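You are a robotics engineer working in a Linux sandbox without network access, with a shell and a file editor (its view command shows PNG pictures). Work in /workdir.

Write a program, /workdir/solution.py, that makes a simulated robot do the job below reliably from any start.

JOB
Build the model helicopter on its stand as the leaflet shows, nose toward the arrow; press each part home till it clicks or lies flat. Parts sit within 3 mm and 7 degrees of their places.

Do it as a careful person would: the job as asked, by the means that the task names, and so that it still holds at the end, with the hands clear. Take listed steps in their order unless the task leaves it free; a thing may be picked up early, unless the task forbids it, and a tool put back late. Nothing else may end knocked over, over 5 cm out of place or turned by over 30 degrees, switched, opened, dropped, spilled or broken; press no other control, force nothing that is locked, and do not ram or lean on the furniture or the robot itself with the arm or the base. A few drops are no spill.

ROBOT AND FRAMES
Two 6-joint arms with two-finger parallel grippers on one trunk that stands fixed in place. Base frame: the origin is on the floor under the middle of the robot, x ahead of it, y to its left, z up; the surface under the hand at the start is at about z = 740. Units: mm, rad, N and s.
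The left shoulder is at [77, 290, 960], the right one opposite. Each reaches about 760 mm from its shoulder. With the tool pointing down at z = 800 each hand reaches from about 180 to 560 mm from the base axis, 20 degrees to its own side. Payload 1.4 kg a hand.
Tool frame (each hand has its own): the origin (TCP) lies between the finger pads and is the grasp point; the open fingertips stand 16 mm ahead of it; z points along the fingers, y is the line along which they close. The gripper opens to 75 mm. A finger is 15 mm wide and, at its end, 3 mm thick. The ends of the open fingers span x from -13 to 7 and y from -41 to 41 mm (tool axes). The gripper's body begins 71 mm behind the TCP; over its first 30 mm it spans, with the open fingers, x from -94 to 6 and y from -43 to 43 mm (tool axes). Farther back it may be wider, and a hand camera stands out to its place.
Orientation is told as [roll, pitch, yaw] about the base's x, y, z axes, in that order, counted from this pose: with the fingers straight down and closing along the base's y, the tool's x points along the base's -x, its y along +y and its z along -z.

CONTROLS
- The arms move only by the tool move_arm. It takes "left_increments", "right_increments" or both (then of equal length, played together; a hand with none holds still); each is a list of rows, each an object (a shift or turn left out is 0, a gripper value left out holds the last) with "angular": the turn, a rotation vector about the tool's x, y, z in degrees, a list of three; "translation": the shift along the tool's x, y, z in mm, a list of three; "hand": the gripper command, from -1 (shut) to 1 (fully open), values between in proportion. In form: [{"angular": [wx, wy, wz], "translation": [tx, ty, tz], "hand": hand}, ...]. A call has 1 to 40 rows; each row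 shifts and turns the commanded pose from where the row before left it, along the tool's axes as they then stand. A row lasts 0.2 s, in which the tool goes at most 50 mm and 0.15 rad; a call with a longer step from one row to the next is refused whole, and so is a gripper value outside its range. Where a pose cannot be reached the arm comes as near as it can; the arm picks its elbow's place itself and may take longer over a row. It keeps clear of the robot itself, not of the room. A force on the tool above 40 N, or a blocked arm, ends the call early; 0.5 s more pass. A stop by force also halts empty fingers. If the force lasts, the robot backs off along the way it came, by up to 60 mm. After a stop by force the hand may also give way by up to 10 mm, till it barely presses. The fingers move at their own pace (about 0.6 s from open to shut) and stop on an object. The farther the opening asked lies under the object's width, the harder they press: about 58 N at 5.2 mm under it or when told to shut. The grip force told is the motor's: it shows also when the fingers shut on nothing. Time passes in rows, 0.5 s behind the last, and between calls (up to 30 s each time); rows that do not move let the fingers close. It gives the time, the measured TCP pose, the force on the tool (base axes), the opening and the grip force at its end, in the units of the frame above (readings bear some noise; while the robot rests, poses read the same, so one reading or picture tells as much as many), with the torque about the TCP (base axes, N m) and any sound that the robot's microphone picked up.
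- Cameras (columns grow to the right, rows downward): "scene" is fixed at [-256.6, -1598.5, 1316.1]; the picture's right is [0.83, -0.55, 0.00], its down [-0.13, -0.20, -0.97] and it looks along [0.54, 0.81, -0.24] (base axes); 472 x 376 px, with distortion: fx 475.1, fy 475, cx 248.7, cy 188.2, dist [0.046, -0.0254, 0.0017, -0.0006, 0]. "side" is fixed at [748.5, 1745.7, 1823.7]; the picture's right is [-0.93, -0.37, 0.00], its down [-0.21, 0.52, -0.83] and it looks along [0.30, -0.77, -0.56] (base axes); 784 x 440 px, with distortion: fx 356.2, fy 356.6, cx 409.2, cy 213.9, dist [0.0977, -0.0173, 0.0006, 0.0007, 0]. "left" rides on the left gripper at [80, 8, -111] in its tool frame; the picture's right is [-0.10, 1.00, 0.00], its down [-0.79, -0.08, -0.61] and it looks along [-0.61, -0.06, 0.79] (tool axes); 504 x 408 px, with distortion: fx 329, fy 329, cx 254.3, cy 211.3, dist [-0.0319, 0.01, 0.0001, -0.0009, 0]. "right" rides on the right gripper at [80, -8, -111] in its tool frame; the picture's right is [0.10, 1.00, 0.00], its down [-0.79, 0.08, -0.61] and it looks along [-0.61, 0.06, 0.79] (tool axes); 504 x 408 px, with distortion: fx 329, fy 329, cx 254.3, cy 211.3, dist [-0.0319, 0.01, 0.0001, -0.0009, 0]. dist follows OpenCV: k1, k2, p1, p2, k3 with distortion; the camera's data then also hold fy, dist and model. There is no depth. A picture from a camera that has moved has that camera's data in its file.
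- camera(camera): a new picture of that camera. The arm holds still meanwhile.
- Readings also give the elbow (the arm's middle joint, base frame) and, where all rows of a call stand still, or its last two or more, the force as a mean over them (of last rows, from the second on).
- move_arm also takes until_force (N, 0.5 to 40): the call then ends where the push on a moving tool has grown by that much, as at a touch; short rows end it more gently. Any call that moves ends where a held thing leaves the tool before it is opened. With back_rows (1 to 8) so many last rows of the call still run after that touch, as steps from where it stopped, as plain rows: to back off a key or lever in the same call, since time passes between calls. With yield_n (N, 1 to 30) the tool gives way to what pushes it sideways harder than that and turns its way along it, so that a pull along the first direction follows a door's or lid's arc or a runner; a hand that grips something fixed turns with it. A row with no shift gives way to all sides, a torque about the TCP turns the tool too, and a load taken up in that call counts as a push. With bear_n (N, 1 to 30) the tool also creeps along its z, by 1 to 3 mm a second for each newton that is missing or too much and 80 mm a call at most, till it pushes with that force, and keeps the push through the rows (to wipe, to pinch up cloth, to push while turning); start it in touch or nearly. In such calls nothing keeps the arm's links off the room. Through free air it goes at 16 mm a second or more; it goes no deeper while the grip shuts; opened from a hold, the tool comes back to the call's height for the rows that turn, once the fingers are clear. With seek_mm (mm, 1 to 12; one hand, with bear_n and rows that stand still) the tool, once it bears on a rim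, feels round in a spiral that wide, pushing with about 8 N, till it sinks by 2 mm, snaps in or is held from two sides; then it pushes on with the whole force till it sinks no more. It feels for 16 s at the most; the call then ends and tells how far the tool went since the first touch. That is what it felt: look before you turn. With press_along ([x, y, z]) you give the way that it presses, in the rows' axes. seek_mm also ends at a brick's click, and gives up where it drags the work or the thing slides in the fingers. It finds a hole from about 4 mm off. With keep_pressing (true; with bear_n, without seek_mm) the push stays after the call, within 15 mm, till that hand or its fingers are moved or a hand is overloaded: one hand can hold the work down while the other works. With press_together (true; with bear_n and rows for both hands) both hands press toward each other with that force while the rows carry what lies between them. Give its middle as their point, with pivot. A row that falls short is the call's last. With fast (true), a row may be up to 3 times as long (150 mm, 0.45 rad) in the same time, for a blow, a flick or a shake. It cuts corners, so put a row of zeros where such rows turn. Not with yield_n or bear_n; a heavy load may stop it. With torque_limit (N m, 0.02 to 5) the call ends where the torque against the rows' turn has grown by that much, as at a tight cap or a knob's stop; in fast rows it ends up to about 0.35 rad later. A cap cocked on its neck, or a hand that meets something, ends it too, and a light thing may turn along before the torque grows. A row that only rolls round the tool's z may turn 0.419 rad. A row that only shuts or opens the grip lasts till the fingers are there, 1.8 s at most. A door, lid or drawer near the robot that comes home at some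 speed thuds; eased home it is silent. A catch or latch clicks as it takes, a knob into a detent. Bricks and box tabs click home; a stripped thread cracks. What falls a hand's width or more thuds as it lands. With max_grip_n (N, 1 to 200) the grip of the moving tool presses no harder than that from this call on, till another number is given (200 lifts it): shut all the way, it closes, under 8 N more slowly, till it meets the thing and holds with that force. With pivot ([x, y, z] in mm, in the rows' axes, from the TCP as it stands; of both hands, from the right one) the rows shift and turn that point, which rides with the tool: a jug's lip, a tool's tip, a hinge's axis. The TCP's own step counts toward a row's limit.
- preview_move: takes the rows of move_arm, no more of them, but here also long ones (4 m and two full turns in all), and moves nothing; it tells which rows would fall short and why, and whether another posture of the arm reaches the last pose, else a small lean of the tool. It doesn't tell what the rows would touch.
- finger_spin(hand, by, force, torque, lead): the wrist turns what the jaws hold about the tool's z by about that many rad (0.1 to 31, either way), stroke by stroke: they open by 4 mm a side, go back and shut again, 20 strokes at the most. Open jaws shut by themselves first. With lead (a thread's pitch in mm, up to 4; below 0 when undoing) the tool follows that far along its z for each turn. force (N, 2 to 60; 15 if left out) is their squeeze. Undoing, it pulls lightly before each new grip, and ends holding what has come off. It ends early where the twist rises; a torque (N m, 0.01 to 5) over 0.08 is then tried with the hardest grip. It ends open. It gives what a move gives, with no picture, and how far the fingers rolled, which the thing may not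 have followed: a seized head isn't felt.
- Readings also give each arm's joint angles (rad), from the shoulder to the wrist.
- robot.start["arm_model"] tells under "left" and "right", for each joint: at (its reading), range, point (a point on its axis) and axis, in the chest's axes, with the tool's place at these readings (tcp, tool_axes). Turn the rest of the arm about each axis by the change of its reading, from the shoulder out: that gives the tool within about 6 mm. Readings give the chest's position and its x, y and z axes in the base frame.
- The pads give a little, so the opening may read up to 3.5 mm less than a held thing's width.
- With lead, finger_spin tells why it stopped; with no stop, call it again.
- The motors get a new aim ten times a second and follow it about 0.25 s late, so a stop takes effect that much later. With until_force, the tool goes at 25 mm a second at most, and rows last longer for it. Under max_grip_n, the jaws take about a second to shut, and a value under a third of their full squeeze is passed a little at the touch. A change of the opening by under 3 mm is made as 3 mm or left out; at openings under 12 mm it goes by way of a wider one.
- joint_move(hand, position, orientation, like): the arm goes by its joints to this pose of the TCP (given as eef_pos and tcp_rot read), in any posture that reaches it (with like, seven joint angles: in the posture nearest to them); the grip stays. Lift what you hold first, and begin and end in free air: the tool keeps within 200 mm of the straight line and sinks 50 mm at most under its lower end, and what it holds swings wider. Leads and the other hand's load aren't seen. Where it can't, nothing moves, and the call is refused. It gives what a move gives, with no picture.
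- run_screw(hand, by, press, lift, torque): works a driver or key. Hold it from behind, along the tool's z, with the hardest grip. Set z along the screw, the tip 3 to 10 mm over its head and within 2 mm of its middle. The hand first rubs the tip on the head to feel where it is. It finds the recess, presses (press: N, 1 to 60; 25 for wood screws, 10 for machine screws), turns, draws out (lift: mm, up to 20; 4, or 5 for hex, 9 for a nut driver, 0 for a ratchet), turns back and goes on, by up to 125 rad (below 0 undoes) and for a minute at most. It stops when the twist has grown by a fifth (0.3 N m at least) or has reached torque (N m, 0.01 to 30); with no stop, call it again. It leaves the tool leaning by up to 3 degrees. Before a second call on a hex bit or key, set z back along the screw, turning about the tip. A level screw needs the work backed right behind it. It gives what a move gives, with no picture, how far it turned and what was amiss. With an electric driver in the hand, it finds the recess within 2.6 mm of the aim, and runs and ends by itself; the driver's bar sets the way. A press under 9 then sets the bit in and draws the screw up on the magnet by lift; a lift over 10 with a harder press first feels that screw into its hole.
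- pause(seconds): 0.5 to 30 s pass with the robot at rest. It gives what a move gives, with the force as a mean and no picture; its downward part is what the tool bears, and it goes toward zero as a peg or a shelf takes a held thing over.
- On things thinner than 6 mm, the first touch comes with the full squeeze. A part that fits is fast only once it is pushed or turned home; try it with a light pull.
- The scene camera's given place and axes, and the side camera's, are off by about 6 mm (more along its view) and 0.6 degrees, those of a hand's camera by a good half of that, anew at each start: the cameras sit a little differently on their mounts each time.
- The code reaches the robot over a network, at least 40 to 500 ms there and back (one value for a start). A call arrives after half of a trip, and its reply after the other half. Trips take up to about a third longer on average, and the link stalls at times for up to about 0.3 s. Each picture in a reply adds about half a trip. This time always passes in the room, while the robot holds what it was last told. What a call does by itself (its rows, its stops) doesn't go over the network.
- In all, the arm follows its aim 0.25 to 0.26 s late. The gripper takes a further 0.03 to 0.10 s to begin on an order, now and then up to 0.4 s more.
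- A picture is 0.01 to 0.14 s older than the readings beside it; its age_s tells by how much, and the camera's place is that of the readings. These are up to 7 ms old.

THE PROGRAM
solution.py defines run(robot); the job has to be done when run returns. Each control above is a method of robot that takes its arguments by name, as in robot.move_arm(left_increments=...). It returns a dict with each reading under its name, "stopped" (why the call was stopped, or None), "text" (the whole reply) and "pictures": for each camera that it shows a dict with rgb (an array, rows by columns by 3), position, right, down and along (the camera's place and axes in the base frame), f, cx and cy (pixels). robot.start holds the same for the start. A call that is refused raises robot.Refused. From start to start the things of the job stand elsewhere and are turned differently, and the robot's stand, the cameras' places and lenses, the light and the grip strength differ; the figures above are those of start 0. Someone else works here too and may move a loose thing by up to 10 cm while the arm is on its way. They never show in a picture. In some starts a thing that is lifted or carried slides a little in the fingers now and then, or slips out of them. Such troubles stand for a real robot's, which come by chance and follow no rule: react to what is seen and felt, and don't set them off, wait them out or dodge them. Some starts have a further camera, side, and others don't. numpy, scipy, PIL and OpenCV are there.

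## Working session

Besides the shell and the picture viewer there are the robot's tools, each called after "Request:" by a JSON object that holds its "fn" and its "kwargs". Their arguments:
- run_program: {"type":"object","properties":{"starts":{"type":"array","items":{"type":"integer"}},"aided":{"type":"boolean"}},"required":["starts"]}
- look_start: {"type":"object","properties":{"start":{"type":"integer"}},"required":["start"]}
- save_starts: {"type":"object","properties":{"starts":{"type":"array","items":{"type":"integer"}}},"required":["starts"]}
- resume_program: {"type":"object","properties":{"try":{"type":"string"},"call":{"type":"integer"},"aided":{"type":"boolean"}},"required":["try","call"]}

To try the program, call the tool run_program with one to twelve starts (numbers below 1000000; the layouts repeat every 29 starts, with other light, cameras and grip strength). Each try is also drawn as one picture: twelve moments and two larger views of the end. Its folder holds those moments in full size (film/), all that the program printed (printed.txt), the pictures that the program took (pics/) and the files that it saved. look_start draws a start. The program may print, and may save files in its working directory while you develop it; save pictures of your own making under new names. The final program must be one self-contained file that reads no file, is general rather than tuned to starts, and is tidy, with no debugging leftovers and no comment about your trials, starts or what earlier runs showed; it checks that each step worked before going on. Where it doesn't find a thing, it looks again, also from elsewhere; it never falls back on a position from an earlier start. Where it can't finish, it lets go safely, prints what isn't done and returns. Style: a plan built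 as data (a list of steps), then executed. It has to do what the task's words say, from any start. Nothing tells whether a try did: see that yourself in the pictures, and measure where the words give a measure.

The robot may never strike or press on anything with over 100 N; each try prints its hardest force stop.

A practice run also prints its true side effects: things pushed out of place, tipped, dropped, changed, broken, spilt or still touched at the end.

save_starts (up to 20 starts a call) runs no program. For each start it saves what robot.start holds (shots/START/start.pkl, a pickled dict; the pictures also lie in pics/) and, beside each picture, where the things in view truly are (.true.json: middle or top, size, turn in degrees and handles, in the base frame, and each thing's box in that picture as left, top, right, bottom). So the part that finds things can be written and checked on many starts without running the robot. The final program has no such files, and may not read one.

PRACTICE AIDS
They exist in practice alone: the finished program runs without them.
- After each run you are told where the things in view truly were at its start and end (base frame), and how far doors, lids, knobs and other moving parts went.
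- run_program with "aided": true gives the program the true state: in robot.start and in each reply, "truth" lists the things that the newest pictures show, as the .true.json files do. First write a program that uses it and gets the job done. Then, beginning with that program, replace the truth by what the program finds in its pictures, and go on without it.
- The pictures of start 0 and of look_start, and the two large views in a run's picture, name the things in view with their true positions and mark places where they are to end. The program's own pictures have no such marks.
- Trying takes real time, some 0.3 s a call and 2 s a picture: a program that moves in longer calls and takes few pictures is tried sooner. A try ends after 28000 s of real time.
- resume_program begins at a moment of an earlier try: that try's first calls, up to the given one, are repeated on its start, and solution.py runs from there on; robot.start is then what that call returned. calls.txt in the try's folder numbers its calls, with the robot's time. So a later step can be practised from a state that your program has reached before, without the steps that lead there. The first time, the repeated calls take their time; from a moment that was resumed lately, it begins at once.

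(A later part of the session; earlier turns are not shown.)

```bash
cd /workdir && ls && wc -l src/*.py && cat build.py && ls dev && ls -d runs/* tries/* 2>/dev/null | tail -20
```

```text
an.py
ba.py
build.py
cal0.py
cal_left.npy
cal_right.npy
dev
e1.py
e2.py
e3.py
e4.py
e5.py
e6.py
e7.py
geo.py
info.pkl
kin.py
mdl.py
old
ortho.py
ov.py
pics
runs
shots
solution.py
src
start0
state.pkl
tl.py
v
xlib.py
   236 src/a_geometry.py
    66 src/b_arm.py
   216 src/c_parts.py
   267 src/d_vision.py
    98 src/e_calibration.py
   107 src/f_world.py
   199 src/g_planner.py
   247 src/h_sight.py
   223 src/i_hand.py
   111 src/j_fitting.py
   353 src/k_job.py
    28 src/z_dev.py
  2151 total
"""python build.py [final] [extra.py]: concatenates src/*.py into solution.py"""
import glob,sys,re
final='final' in sys.argv;out=[]
for f in sorted(glob.glob('/workdir/src/[a-z]_*.py')):
    L=[l for l in open(f).read().split('\n') if not re.match(r'from [a-z]_\w+ import \*',l) and not(final and l.rstrip().endswith('# DEV'))]
    out.append('\n'.join(L).strip('\n'))
s='\n\n\n'.join(out)+'\n'
s=re.sub(r'\n{4,}','\n\n\n',s)
for a in sys.argv[1:]:
    if a.endswith('.py'): s+='\n'+open(a).read()
    elif a.startswith('@'):
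        import pickle,base64
        run,call=a[1:].split(':');C=pickle.load(open(glob.glob('/workdir/runs/%s*/log.pkl'%run)[0],'rb'))[2]
        c=[c for c in C if c[0]==int(call)][-1];print(c[:3]);s+='RESUME=%r\n'%base64.b64encode(c[3])
    elif '=' in a: s+=a+'\n'
compile(s,'s','exec');open('/workdir/solution.py','w').write(s);print(len(s.split('\n')),'lines')
012_start0.dim.pkl
012_start0.pkl
012_start1.dim.pkl
012_start1.pkl
012_start2.dim.pkl
012_start2.pkl
012_start20.dim.pkl
012_start20.pkl
D.pkl
body.pkl
ck.py
cols.pkl
cols.py
det.py
det2.py
det3.py
dimfit.py
ed.py
ffit.py
gm.py
heldtest.py
lv.py
names.py
o0.txt
ov.py
pdbg.py
plantest.py
pm.py
pmap.py
pr.sh
resid.py
scene.py
sl.py
slidetest.py
sm.py
st.py
t1.py
th.py
tr.py
zoom.py
runs/022_start2
runs/022_start3
runs/022_start5
runs/022_start6
runs/023_start0
runs/023_start11
runs/023_start2
runs/023_start3
runs/023_start5
runs/023_start6
runs/024_start5
runs/025_start0
runs/025_start12
runs/025_start14
runs/025_start16
runs/025_start3
runs/025_start4
runs/025_start7
runs/025_start8
runs/026_start0
```

```bash
cd /workdir && cat src/a_geometry.py src/b_arm.py src/c_parts.py
```

```text
from copy import copy
from functools import cache, cached_property
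from itertools import product

import cv2
import numpy as np
from scipy import ndimage
from scipy.spatial import ConvexHull
from scipy.spatial.transform import Rotation

import pickle, time  # DEV
np.set_printoptions(precision=1, suppress=True, linewidth=220)  # DEV
EVENTS, CLOCK, QUIET, OUT = [], [0.0], [False], [None]  # DEV
def log(*a):  # DEV
    if not QUIET[0]: print("%5.0f" % CLOCK[0], *[round(float(x), 2) if isinstance(x, (float, np.floating)) else x for x in a], flush=True, file=OUT[0])  # DEV
def record(tag, picture, kind=None, *a):  # DEV
    EVENTS.append((tag, getattr(picture, "number", None), kind and kind.name, [(x.T, x.quality, x.seen, x.guess) if hasattr(x, "quality") else x for x in a]))  # DEV
# ---------------------------------------------------------------- geometry (mm, rad)

TABLE = 740.0
UP = np.array([0.0, 0.0, 1.0])
DEG = np.pi / 180


def rx(a):
    c, s = np.cos(a), np.sin(a)
    return np.array([[1, 0, 0], [0, c, -s], [0, s, c]])


def ry(a):
    c, s = np.cos(a), np.sin(a)
    return np.array([[c, 0, s], [0, 1, 0], [-s, 0, c]])


def rz(a):
    c, s = np.cos(a), np.sin(a)
    return np.array([[c, -s, 0], [s, c, 0], [0, 0, 1]])


def pose(R=None, p=(0, 0, 0)):
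    T = np.eye(4)
    if R is not None:
        T[:3, :3] = R
    T[:3, 3] = p
    return T


def shift(x, y, z):
    return pose(p=(x, y, z))


def lifted(T, height):
    return shift(0, 0, height) @ T


def backed(tool, rise):
    """Tool poses raised along a way that draws the open fingers straight off what lies between them."""
    way, raised = UP - tool[..., 2:3, 1] * tool[..., :3, 1], np.array(tool)
    raised[..., :3, 3] += rise * way / way[..., 2:]
    return raised


def inv(T):
    return pose(T[:3, :3].T, -T[:3, :3].T @ T[:3, 3])


def move(T, points):
    return np.asarray(points, float) @ T[:3, :3].T + T[:3, 3]


def norm(v):
    return np.linalg.norm(v, axis=-1)


def unit(v):
    return np.asarray(v, float) / np.maximum(norm(v)[..., None], 1e-12)


def ramp(x, low, high):
    return np.clip((x - low) / (high - low), 0, 1)


def twist(x):
    """Pose from a rotation vector x[:3] and a shift x[3:]."""
    return pose(cv2.Rodrigues(np.array(x[:3], float))[0], x[3:])


def untwist(T):
    return np.r_[Rotation.from_matrix(T[:3, :3]).as_rotvec(), T[:3, 3]]


def adjoint(T):
    """Carries a small twist from the frame T into the frame that T is given in."""
    A = np.zeros((6, 6))
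    A[:3, :3] = A[3:, 3:] = T[:3, :3]
    A[3:, :3] = np.cross(T[:3, 3], T[:3, :3].T).T
    return A


def carry(T, cov):
    return adjoint(T) @ cov @ adjoint(T).T


def spread(turn, travel):
    """Covariance of a twist from its deviations in degrees and mm, each one number or three."""
    return np.diag(np.r_[np.ones(3) * turn * DEG, np.ones(3) * travel] ** 2)


def box(x0, x1, y0, y1, z0, z1):
    return np.array([[x, y, z] for x in (x0, x1) for y in (y0, y1) for z in (z0, z1)], float)


def rounded(corners, r):
    """A box with its edges rounded off."""
    outward = np.sign(corners - corners.mean(0))
    ways = unit([way for way in product(range(4), repeat=3) if sum(way) == 3])
    return (corners[:, None] + r * outward[:, None] * (ways - 1)).reshape(-1, 3)


def drum(r, z0, z1, x=0.0, sides=24):
    a = np.arange(sides) * 2 * np.pi / sides
    r *= 1.5 - 0.5 * np.cos(np.pi / sides)
    return np.array([[x + r * np.cos(b), r * np.sin(b), z] for b in a for z in (z0, z1)])


def rod(a, b, r):
    w = unit(np.subtract(b, a))
    u = unit(np.cross(w, UP))
    return a + drum(r, 0, norm(np.subtract(b, a)), sides=12) @ np.array([u, np.cross(w, u), w])


def plate(corners, thickness):
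    return np.vstack([np.add(corners, 0.5 * s * np.array(thickness)) for s in (-1, 1)])


class Shape:
    """A rigid thing made of convex solids, each given as its corners and its colour."""

    def __init__(self, solids, step=1.5):
        self.pieces = list(solids)
        self.vertices = np.vstack([corners for corners, _ in self.pieces])
        self.solids, self.views, edges, first = [], {}, [], 0
        for corners, _ in self.pieces:
            hull = ConvexHull(corners)
            planes = hull.equations[np.unique(hull.equations.round(4), axis=0, return_index=True)[1]]
            middle = (corners.min(0) + corners.max(0)) / 2
            self.solids.append((planes, middle, norm(corners - middle).max()))
            for f, (triangle, neighbours) in enumerate(zip(hull.simplices + first, hull.neighbors)):
                for k, g in enumerate(neighbours):
                    n, m = hull.equations[f, :3], hull.equations[g, :3]
                    if g > f and n @ m < 0.9999:
                        edges.append((triangle[k - 1], triangle[k - 2], n, m))
            first += len(corners)
        a, b, n, m = (np.array(column) for column in zip(*edges))
        along = self.vertices[b] - self.vertices[a]
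        count = np.maximum(1, np.round(norm(along) / step)).astype(int)
        e = np.repeat(np.arange(len(a)), count)
        share = np.concatenate([(np.arange(c) + 0.5) / c for c in count])[:, None]
        self.point = self.vertices[a[e]] + share * along[e]
        self.tangent, self.length = unit(along[e]), (norm(along) / count)[e]
        self.faces, self.sharp = (n[e], m[e]), (n * m).sum(1)[e] < 0.75
        self.middle = (self.vertices.min(0) + self.vertices.max(0)) / 2
        self.radius = norm(self.vertices - self.middle).max()
        probes = np.vstack([self.vertices, self.point])
        self.probes = probes[np.unique(np.round(probes / 2.5), axis=0, return_index=True)[1]]

    def undersides(self):
        """The directions that can point down when the shape rests on a table."""
        middles = [corners.mean(0) for corners, _ in self.pieces]
        corners = self.vertices - np.average(middles, 0, [ConvexHull(corners).volume for corners, _ in self.pieces])
        rocks = 0.1 * unit([way for way in product((0, -1, 1), repeat=3)])
        downs = np.unique(ConvexHull(corners).equations[:, :3].round(3), axis=0)
        heights = (unit(downs[:, None] + rocks) @ corners.T).max(-1)
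        return [unit(downs[i]) for i in heights[:, 0].argsort() if heights[i].min() > heights[i, 0] - 0.08]

    def hit(self, eye, rays, grow=0.0):
        """Where eye + t * ray first enters the shape: t (inf for a miss) and the solid's number."""
        best, which, way = np.full(len(rays), np.inf), np.full(len(rays), -1), unit(rays)
        for index, (planes, middle, radius) in enumerate(self.solids):
            to = middle - eye
            near = np.flatnonzero(to @ to - (way @ to) ** 2 < (radius + 2 * abs(grow)) ** 2)
            if len(near):
                rate = rays[near] @ planes[:, :3].T
                t = (grow - planes[:, 3] - planes[:, :3] @ eye) / np.where(np.abs(rate) < 1e-9, 1e-9, rate)
                enter, leave = np.where(rate < 0, t, -np.inf).max(1), np.where(rate >= 0, t, np.inf).min(1)
                good = (enter < leave) & (enter > 0) & (enter < best[near])
                best[near[good]], which[near[good]] = enter[good], index
        return best, which

    def exposed(self, eye, outline_only):
        """The edge samples that show from a viewpoint."""
        back = eye - self.point
        a, b = ((back * face).sum(1) > 0 for face in self.faces)
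        k = np.flatnonzero((a != b) | (self.sharp & a & b & (not outline_only)))
        return k[self.hit(eye, -back[k], -0.15)[0] > (99 if outline_only else 0.999)]

    def clearance(self, points, limit=20.0):
        """How far the nearest of these points lies outside the shape (below 0: inside), up to a limit."""
        points = points[norm(points - self.middle) < self.radius + limit]
        for planes, middle, radius in self.solids if len(points) else ():
            near = points[norm(points - middle) < radius + limit]
            if len(near):
                limit = min(limit, (near @ planes[:, :3].T + planes[:, 3]).max(1).min())
        return limit

    def gap(self, other, T, limit):
        """The gap to another shape that has the pose T in this one's frame, up to a limit."""
        if norm(move(T, other.middle) - self.middle) > self.radius + other.radius + limit:
            return limit
        limit = self.clearance(move(T, other.probes), limit)
        return other.clearance(move(inv(T), self.probes), limit) if limit > 0 else limit

    def looks(self, direction):
        """Sample points that show from this direction, with their colours and weights; None is the surround."""
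        key = tuple(np.round(2.6 * unit(direction)))
        if key not in self.views:
            w = unit(key)
            u = unit(np.cross(w, [0.6, 0.7, 0.4]))
            axes = np.array([u, np.cross(w, u)])
            flat = (self.vertices - self.middle) @ axes.T
            pitch = max(0.8, np.sqrt(np.ptp(flat, axis=0).prod()) / 70)
            grid = np.stack(np.meshgrid(*(np.arange(c.min() - 8, c.max() + 8, pitch) for c in flat.T)), -1)
            eye = self.middle + 2000 * w
            rays = self.middle + grid.reshape(-1, 2) @ axes - eye
            t, which = self.hit(eye, rays)
            gap, nearest = ndimage.distance_transform_edt(which.reshape(grid.shape[:2]) < 0, return_indices=True)
            points = eye + t.reshape(gap.shape)[tuple(nearest)].reshape(-1, 1) * rays
            colours = np.array([colour for _, colour in self.pieces] + [None])[which]
            groups = {c: np.flatnonzero(colours == c) for c in dict.fromkeys(colours) if c}
            weights = {c: np.sqrt(len(k)) for c, k in groups.items()}
            counts = {c: int(np.ceil(90 * weights[c] / sum(weights.values()))) for c in groups}
            groups[None], counts[None] = np.flatnonzero(np.abs(gap.ravel() * pitch - 5) < 2), 50
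            dice = np.random.default_rng(0)
            k = np.concatenate([dice.choice(groups[c], counts[c], len(groups[c]) < counts[c]) for c in groups])
            self.views[key] = points[k], colours[k]
        return self.views[key]
from a_geometry import *
# ---------------------------------------------------------------- the arms

SIDE = {"left": 1.0, "right": -1.0}
FINGERS_DOWN = np.diag([-1.0, 1.0, -1.0])
JOINT_LOW = np.array([-2.58, -1.53, 0.35, -1.53, 0.1, -2.05])
JOINT_HIGH = np.array([3.01, 2.05, 3.05, 1.53, 3.0, 2.05])
UPPER_ARM, FOREARM, WRIST, WRIST_TO_TCP = 264.0, np.array([245.0, 0, 60.0]), 74.0, np.array([44.0, 0, 166.3])
CAMERA_MOUNT = {"left": twist([-0.4959, -0.5483, 1.603, 80.1, 8.2, -110.8]),
                "right": twist([-0.5327, -0.4844, 1.4168, 80.4, -7.9, -112.2])}


def shoulder(side):
    return np.array([60.0, 300.0 * SIDE[side], 960.0])


def chain(side, q):
    """The tool's pose, and a point on each joint's axis with that axis."""
    s = SIDE[side]
    A = rz(-s * q[0])
    B = A @ ry(q[1] + q[2] + q[3] - np.pi)
    C = B @ rx(s * (q[4] - np.pi / 2))
    R = C @ rz(s * q[5]) @ FINGERS_DOWN
    links = [shoulder(side), 20 * A[:, 0], UPPER_ARM * A @ ry(q[1])[:, 2], A @ ry(q[1] + q[2] - np.pi / 2) @ FOREARM,
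             -WRIST * B[:, 2], np.zeros(3)]
    points = np.cumsum(links, axis=0)
    axes = np.array([-s * UP, A[:, 1], A[:, 1], A[:, 1], s * B[:, 0], s * C[:, 2]])
    return pose(R, points[-1] + R @ WRIST_TO_TCP), points, axes


def forward(side, q):
    return chain(side, q)[0]


def backward(side, T):
    """Joint angles for tool poses (any number at once), and how far each set is inside its limits."""
    s, R = SIDE[side], T[..., :3, :3]
    x, y, z = np.moveaxis(T[..., :3, 3] - R @ WRIST_TO_TCP - shoulder(side), -1, 0)
    a = np.arctan2(y, x)
    M = R @ FINGERS_DOWN
    ahead, aside = (np.cos(a)[..., None] * M[..., 0, :] + np.sin(a)[..., None] * M[..., 1, :],
                    np.cos(a)[..., None] * M[..., 1, :] - np.sin(a)[..., None] * M[..., 0, :])
    b = np.arctan2(ahead[..., 2], M[..., 2, 2])
    r, z, fore = np.hypot(x, y) - 20 + WRIST * np.sin(b), z + WRIST * np.cos(b), norm(FOREARM)
    k = (r * r + z * z - UPPER_ARM ** 2 - fore ** 2) / (2 * UPPER_ARM * fore)
    bend = np.arccos(np.clip(k, -1, 1))
    q2 = np.arctan2(r, z) - np.arctan2(fore * np.sin(bend), UPPER_ARM + fore * np.cos(bend))
    q3 = bend + np.arctan2(FOREARM[2], FOREARM[0])
    q = np.stack([-s * a, q2, q3, b + np.pi - q2 - q3, np.pi / 2 - s * np.arcsin(np.clip(aside[..., 2], -1, 1)),
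                  s * np.arctan2(aside[..., 0], aside[..., 1])], -1)
    return q, np.minimum(np.minimum(q - JOINT_LOW, JOINT_HIGH - q).min(-1), 2 * (0.97 - k))


def wrist_corners(side, tools):
    """The outline from above of the wrist's housing, for any number of tool poses."""
    middle = tools[..., :3, 3] - tools[..., :3, :3] @ WRIST_TO_TCP
    out = unit((middle - shoulder(side)) * (1, 1, 0))
    return np.stack([middle + a * out + b * np.cross(UP, out) for a in (0, 90) for b in (-48, 48)], -2)


def weight_on_joints(q):
    """The arm's own weight on each joint, in proportion."""
    _, upper, fore, hand, lean, _ = np.moveaxis(q, -1, 0)
    hand = upper + fore + hand - np.pi
    fore = np.cos(upper + fore - np.pi / 2 - 0.24) - 0.3 * np.sin(hand)
    return np.stack([0 * fore, np.sin(upper) + 0.6 * fore, fore, -np.sin(hand), -np.cos(hand) * np.cos(lean), 0 * fore], -1)
from b_arm import *
# ---------------------------------------------------------------- the gripper and the kit

FINGER = [[(5.3, 0, 16), (5.3, 2.8, 16), (-5.6, 0, 16), (-5.6, 2.2, 16), (5.4, 7.6, -11.1), (5.4, 1, -11.1),
           (-18, 0, 2.2), (-44.8, 0, -40)],
          [(5.4, 7.6, -11.1), (5.4, 1, -11.1), (5.5, 22.8, -48), (5.5, 4, -48), (-42.8, 0.5, -40)]]
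FINGER_BASE = box(-62, 6, 0, 23, -72, -46)
HOUSING = [box(-94, 6, -45, 45, -175, -71),
           np.array([(x, y, z) for x, z in ((62, -123), (96, -97), (111, -116), (77, -143)) for y in (-30, 30)], float),
           box(-80, 77, -25, 25, -150, -123), box(-85, -3, -40, 40, -270, -175)]


def both_fingers(solids, opening):
    return [(np.add(corners, (0, opening / 2, 0)) * (1, side, 1), "dark") for corners in solids for side in (-1, 1)]


@cache
def fingers(opening):
    return Shape(both_fingers(FINGER, opening))


@cache
def gripper(opening):
    return Shape(both_fingers(FINGER + [FINGER_BASE], opening) + [(corners, "dark") for corners in HOUSING], 4.0)


def placed(x, y, turn, rest):
    return pose(rz(turn), (x, y, 0)) @ rest


class Kind:
    """A kind of thing: its shape (z up as built, nose toward -x), the ways it can lie and the ways to grip it.

    folds: how many turns about z leave it the same. lies: its rotations as it usually rests on the table.
    pinches: (middle, width, frames whose y is the closing line, cost, whether it can be fitted from that grip).
    """

    def __init__(self, name, solids, folds=1, pinches=(), lies=(np.eye(3),)):
        self.name, self.shape, self.folds = name, Shape(solids), folds
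        self.turns = np.array([pose(rz(2 * np.pi * i / folds)) for i in range(folds)])
        self.rests = [self.resting(R) for R in lies]
        self.grips = [(pose(A, middle) @ pose(ry(lean) @ FINGERS_DOWN) @ shift(0, 0, -depth), width,
                       cost + 0.12 * (depth - 5), fits)
                      for middle, width, frames, cost, fits in pinches for A in frames for depth in (5, 8.5, 12)
                      for lean in np.arange(-150, 151, 5) * DEG]

    def resting(self, R):
        """The pose on the table with this rotation, and the turn after which it looks the same again."""
        period = 1 if abs(R[2, 2]) < 0.99 else (self.folds < ROUND) / self.folds
        return pose(R, (0, 0, TABLE - (self.shape.vertices @ R[2]).min())), 2 * np.pi * period

    @cached_property
    def any_rests(self):
        """The usual rests and those in which it may end after a fall."""
        rests = list(self.rests)
        for down in self.shape.undersides():
            if all((self.turns[:, :3, :3] @ down @ -rest[2, :3]).max() < 0.93 for rest, _ in rests):
                rests.append(self.resting(Rotation.align_vectors([-UP], [down])[0].as_matrix()))
        return rests

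    def nearest(self, T, other):
        """Of the poses that look the same as T, the one that is turned most like the other."""
        turn = inv(T) @ other
        angle = np.arctan2(turn[1, 0] - turn[0, 1], turn[0, 0] + turn[1, 1])
        pitch = 2 * np.pi / self.folds
        return T @ pose(rz(angle if self.folds == ROUND else pitch * np.round(angle / pitch)))

    def offset(self, T, other):
        """The turn and the shift, in the frame of T, that bring a thing to the other pose."""
        return untwist(inv(T) @ self.nearest(other, T))

    def alike(self, T, other):
        offset = self.offset(T, other)
        return norm(offset[:3]) < 0.3 and norm(offset[3:]) < 9


def headings(*degrees):
    return [rz(a * DEG) for a in degrees]


def stand_solids():
    solids = [(box(-68.2, -46.1, 2.9, 9.3, 10, 12), "gold"),
              (plate([(-68.2, 15, 11), (-68.2, -2.7, 11), (-85.9, 6.1, 11)], (0, 0, 2)), "gold"),
              (box(-89.7, 89.7, -51.7, 51.7, 2.7, 11.95), "slate"), (box(-70, 70, -32, 32, 0, 2.7), "dark")]
    for y in (-34, 34):
        for s in (-1, 1):
            solids += [(box(-15.7, 15.7, y + 4.15 * s, y + 7.5 * s, 11.95, 19), "dark"),
                       (box(57.1 * s, 61.8 * s, y - 5.7, y + 5.7, 11.95, 17.1), "dark")]
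    return solids


def gear_solids():
    solids = [box(-37.9, 37.9, -14.8, 14.8, 19, 27.7)]
    for s in (-1, 1):
        solids += [rod((-55, 34 * s, 3), (55, 34 * s, 3), 2.85), drum(2.8, 27.7, 33.2, 28 * s)]
        for x in (-30, 30):
            solids += [rod((x, 34 * s, 3), (x, 27.4 * s, 17), 2.1), rod((x, 27.4 * s, 17), (x, 14 * s, 22.4), 2.1)]
    return [(corners, "light") for corners in solids]


def frame_solids():
    solids = [(corners, "dark") for corners in (box(-94.8, -41.2, -20, 20, 7.9, 12.6), box(-107, -41.2, -23.3, 23.3, 0, 7.9),
                                                box(-41.2, 107, -16, 16, 0, 7.9), box(-91.6, -44.3, -12.9, 12.9, 7.9, 12.65))]
    for x, outer, inner, top in ((-24, 12.7, 9.7, 16.2), (34, 12.7, 9.7, 16.2), (5, 6.9, 3.2, 35.6)):
        solids += [(drum(outer, 7.9, top, x), "light"), (drum(inner, 7.9, top + 0.05, x), "dark")]
    for x, half, top in ((65.1, 14.4, 12.5), (93.7, 11.4, 15.5)):
        solids += [(box(x - 11.45, x + 11.45, -half, half, 7.9, top), "light"),
                   (box(x - 8.5, x + 8.5, 3 - half, half - 3, 7.9, top + 0.05), "dark")]
    return solids


def tail_solids():
    fins = [plate([(88.2, 0, 23.6), (x, 0, z), (x + 9.5, 0, z), (108, 0, 23.6)], (0, 1.4, 0)) for x, z in ((107, 49.9), (100.4, 0))]
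    wing = plate([(x, y, 27.6) for x, y in ((62.3, 0), (76.2, 20), (83.3, 20), (83.3, -20), (76.2, -20))], (0, 0, 1.4))
    return [(box(-8, 8, -7.5, 7.5, 0, 31.4), "dark"), (rod((8, 0, 23.6), (122.2, 0, 23.6), 2.67), "light")] + [
        (corners, "red") for corners in fins + [wing]]


def canopy_solids():
    ribs = np.array([(-46.5, 3.1, 3.8), (-39, 10.9, 13.5), (-26, 18.5, 23.8), (-9, 23.3, 33.5), (8, 23.3, 40.3),
                     (25, 23.3, 43.2), (46.5, 23.3, 43.2)])

    def skin(stations, start, count, proud):
        c, s = np.cos(np.linspace(start, np.pi - start, count)), np.abs(np.sin(np.linspace(start, np.pi - start, count)))
        return np.vstack([np.c_[np.full(count, x), (np.interp(x, *ribs.T[:2]) + proud) * np.sign(c) * np.abs(c) ** 0.64,
                                (np.interp(x, *ribs.T[::2]) + proud) * s ** 0.64] for x in stations])

    return [(skin(ribs[:, 0], 0, 15, 0), "red"), (skin((-19.4, -9, 8, 21.6), 0.63, 11, 0.3), "dark")]


def rotor_solids(colour, pitch):
    outline = [(x, side * half + sweep, 10.7 + pitch * side * half)
               for x, half, sweep in ((7.5, 3.5, 0), (35, 10.7, 0), (134, 6.7, 6.3)) for side in (-1, 1)]
    return [(drum(8.8, 0, 13.6), colour), (drum(3, 1, 13.65), "dark")] + [
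        (plate(np.array(outline) * (s, s, 1), (0, 0, 1.4)), colour) for s in (-1, 1)]


def flybar_solids():
    return [(drum(7.7, 0, 17.4), "light")] + [
        solid for s in (-1, 1) for solid in ((rod((7 * s, 0, 13), (58.2 * s, 0, 13), 0.9), "light"),
                                             (rod((58.2 * s, 0, 13), (72 * s, 0, 13), 3.3), "dark"))]


def sleeve(colour, radius, height):
    return [(drum(radius, 0, height), colour), (drum(3.2, 1, height + 0.05), "dark")]


ROUND = 24
ACROSS, EITHER_WAY = headings(0), headings(0, 180)
HUB_GRIPS = [(headings(a, -a) if a else ACROSS, (a / 35) ** 2) for a in (0, 12, 24)]
ROTOR_GRIPS = [((0, 0, 9.5), 17.6, frames, cost, True) for frames, cost in HUB_GRIPS] + [
    ((x, (x - 35) / 15.7, 11), 21.4 - (x - 40) / 12.4, EITHER_WAY, 1.5 + x / 50, False) for x in (55, 90)]
STAND = Kind("stand", stand_solids())
BLOCK = Kind("shaft block", [(box(-24.8, 24.8, -19.8, 19.8, 0, 29.7), "brown"), (drum(3.6, 1, 29.75), "dark")], 2)
GEAR = Kind("landing gear", gear_solids(), 2, [((x, 0, 24), 29.6, ACROSS, abs(x) / 20, True) for x in (-12, 0, 12)])
FRAME = Kind("frame", frame_solids(), 1, [((-3, 0, 6.5), 32, EITHER_WAY, 0, True),
                                          ((5, 0, 30), 13.8, headings(*range(0, 360, 30)), 1.5, True)])
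MOTOR = Kind("motor", [(drum(9.05, 3.1, 25.8), "light"), (drum(9.0, 0, 3.1), "dark"), (drum(4.0, 29.5, 35), "gold")], ROUND,
             [((0, 0, z), 18, ACROSS, abs(z - 16) / 12, True) for z in (15, 18, 21)], (ry(90 * DEG), np.eye(3)))
RECEIVER = Kind("receiver", [(box(-7.75, 7.75, -10.75, 10.75, 0, 17.7), "green"), (box(-4.2, 4.2, -5.2, 5.2, 10, 17.75), "dark")], 2,
                [((0, 0, 14), 21.5, ACROSS, 0, True), ((0, 0, 14), 15.5, headings(90), 0, True)])
BATTERY = Kind("battery", [(rounded(box(-23, 23, -12, 12, 0, 18), 2), "blue")], 2,
               [((0, 0, 14), 23, ACROSS, 0, True), ((0, 0, 14), 45, headings(90), 0.7, True)])
SHAFT = Kind("main shaft", [(drum(23.1, 24.2, 28.6), "light"), (drum(2.7, 0, 107), "light"), (drum(6.7, 28.6, 40), "light")], ROUND,
             [((0, 0, 38), 13.4, ACROSS, 0, True)] + [((0, 0, z), 5.4, ACROSS, z / 80, True) for z in (50, 65, 85)], (ry(105 * DEG),))
TAIL = Kind("tail boom", tail_solids(), 1, [((0, 0, 24), 15, EITHER_WAY, 0, True)] + [
    ((x, 0, 23.6), 5.3, [rx(a * DEG) @ A for a in (-55, -45, -35, 0, 35, 45, 55) for A in EITHER_WAY], 1, False) for x in (28, 44)],
    (np.eye(3), ry(-8.3 * DEG) @ rx(90 * DEG), ry(-8.3 * DEG) @ rx(-90 * DEG)))
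CANOPY = Kind("canopy", canopy_solids(), 1, [((x, 0, 17), 46.4, EITHER_WAY, abs(x - 12) / 20, True) for x in (6, 20)])
SWASHPLATE = Kind("swashplate", sleeve("blue", 12.4, 11.8), ROUND, [((0, 0, 9), 24.8, ACROSS, 0, True)])
LOWER_ROTOR = Kind("lower rotor", rotor_solids("dark", 0.12), 2, ROTOR_GRIPS)
SPACER = Kind("spacer", sleeve("gold", 7.4, 17.5), ROUND, [((0, 0, 13), 14.8, ACROSS, 0, True)])
UPPER_ROTOR = Kind("upper rotor", rotor_solids("red", -0.12), 2, ROTOR_GRIPS)
FLYBAR = Kind("flybar", flybar_solids(), 2, [((0, 0, 13), 15.3, frames, cost, True) for frames, cost in HUB_GRIPS])
IN_BLOCK = shift(0, 0, 5.8)
BLOCK_WITH_SHAFT = Kind("shaft in its block", BLOCK.shape.pieces + [(move(IN_BLOCK, c), colour) for c, colour in SHAFT.shape.pieces], 2)


class Step:
    """A part, the part it goes on, its seat there, how far above the seat the two first meet, and whether it clicks."""

    def __init__(self, kind, host, seat, entry, clicks, turn=0):
        self.kind, self.host, self.entry, self.clicks = kind, host, entry, clicks
        self.seat = pose(rz(turn * DEG), seat)


PLAN = [
    Step(GEAR, STAND, (0, 0, 12), entry=7, clicks=True),
    Step(FRAME, GEAR, (-5, 0, 28), entry=6, clicks=True),
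    Step(MOTOR, FRAME, (-24, 0, 8), entry=9.5, clicks=True),
    Step(MOTOR, FRAME, (34, 0, 8), entry=9.5, clicks=True),
    Step(RECEIVER, FRAME, (65.1, 0, 8), entry=5, clicks=True),
    Step(BATTERY, FRAME, (-68, 0, 8), entry=5, clicks=False),
    Step(SHAFT, FRAME, (5, 0, 12), entry=24, clicks=True),
    Step(CANOPY, FRAME, (-87.5, 0, 8), entry=18, clicks=True),
    Step(TAIL, FRAME, (93.7, 0, 8), entry=8, clicks=True),
    Step(SWASHPLATE, SHAFT, (0, 0, 40), entry=67, clicks=False),
    Step(LOWER_ROTOR, SHAFT, (0, 0, 52), entry=55, clicks=False, turn=61),
    Step(SPACER, SHAFT, (0, 0, 66), entry=41, clicks=False),
    Step(UPPER_ROTOR, SHAFT, (0, 0, 84), entry=23, clicks=False, turn=-28),
    Step(FLYBAR, SHAFT, (0, 0, 98), entry=9, clicks=True),
]
SPINNING = (LOWER_ROTOR, UPPER_ROTOR, FLYBAR)


def place_on_stand(step):
    host = next((other for other in PLAN if other.kind is step.host), None)
    return place_on_stand(host) @ step.seat if host else step.seat


@cache
def model_after(count):
    """The stand with the parts of so many steps as one thing: without those that spin, and the most striking first."""
    parts = [(STAND, np.eye(4))] + [(step.kind, place_on_stand(step)) for step in PLAN[:count] if step.kind not in SPINNING]
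    parts.sort(key=lambda part: part[0] is not CANOPY)
    return Kind("model%d" % count, [(move(T, corners), colour) for kind, T in parts for corners, colour in kind.shape.pieces])
```

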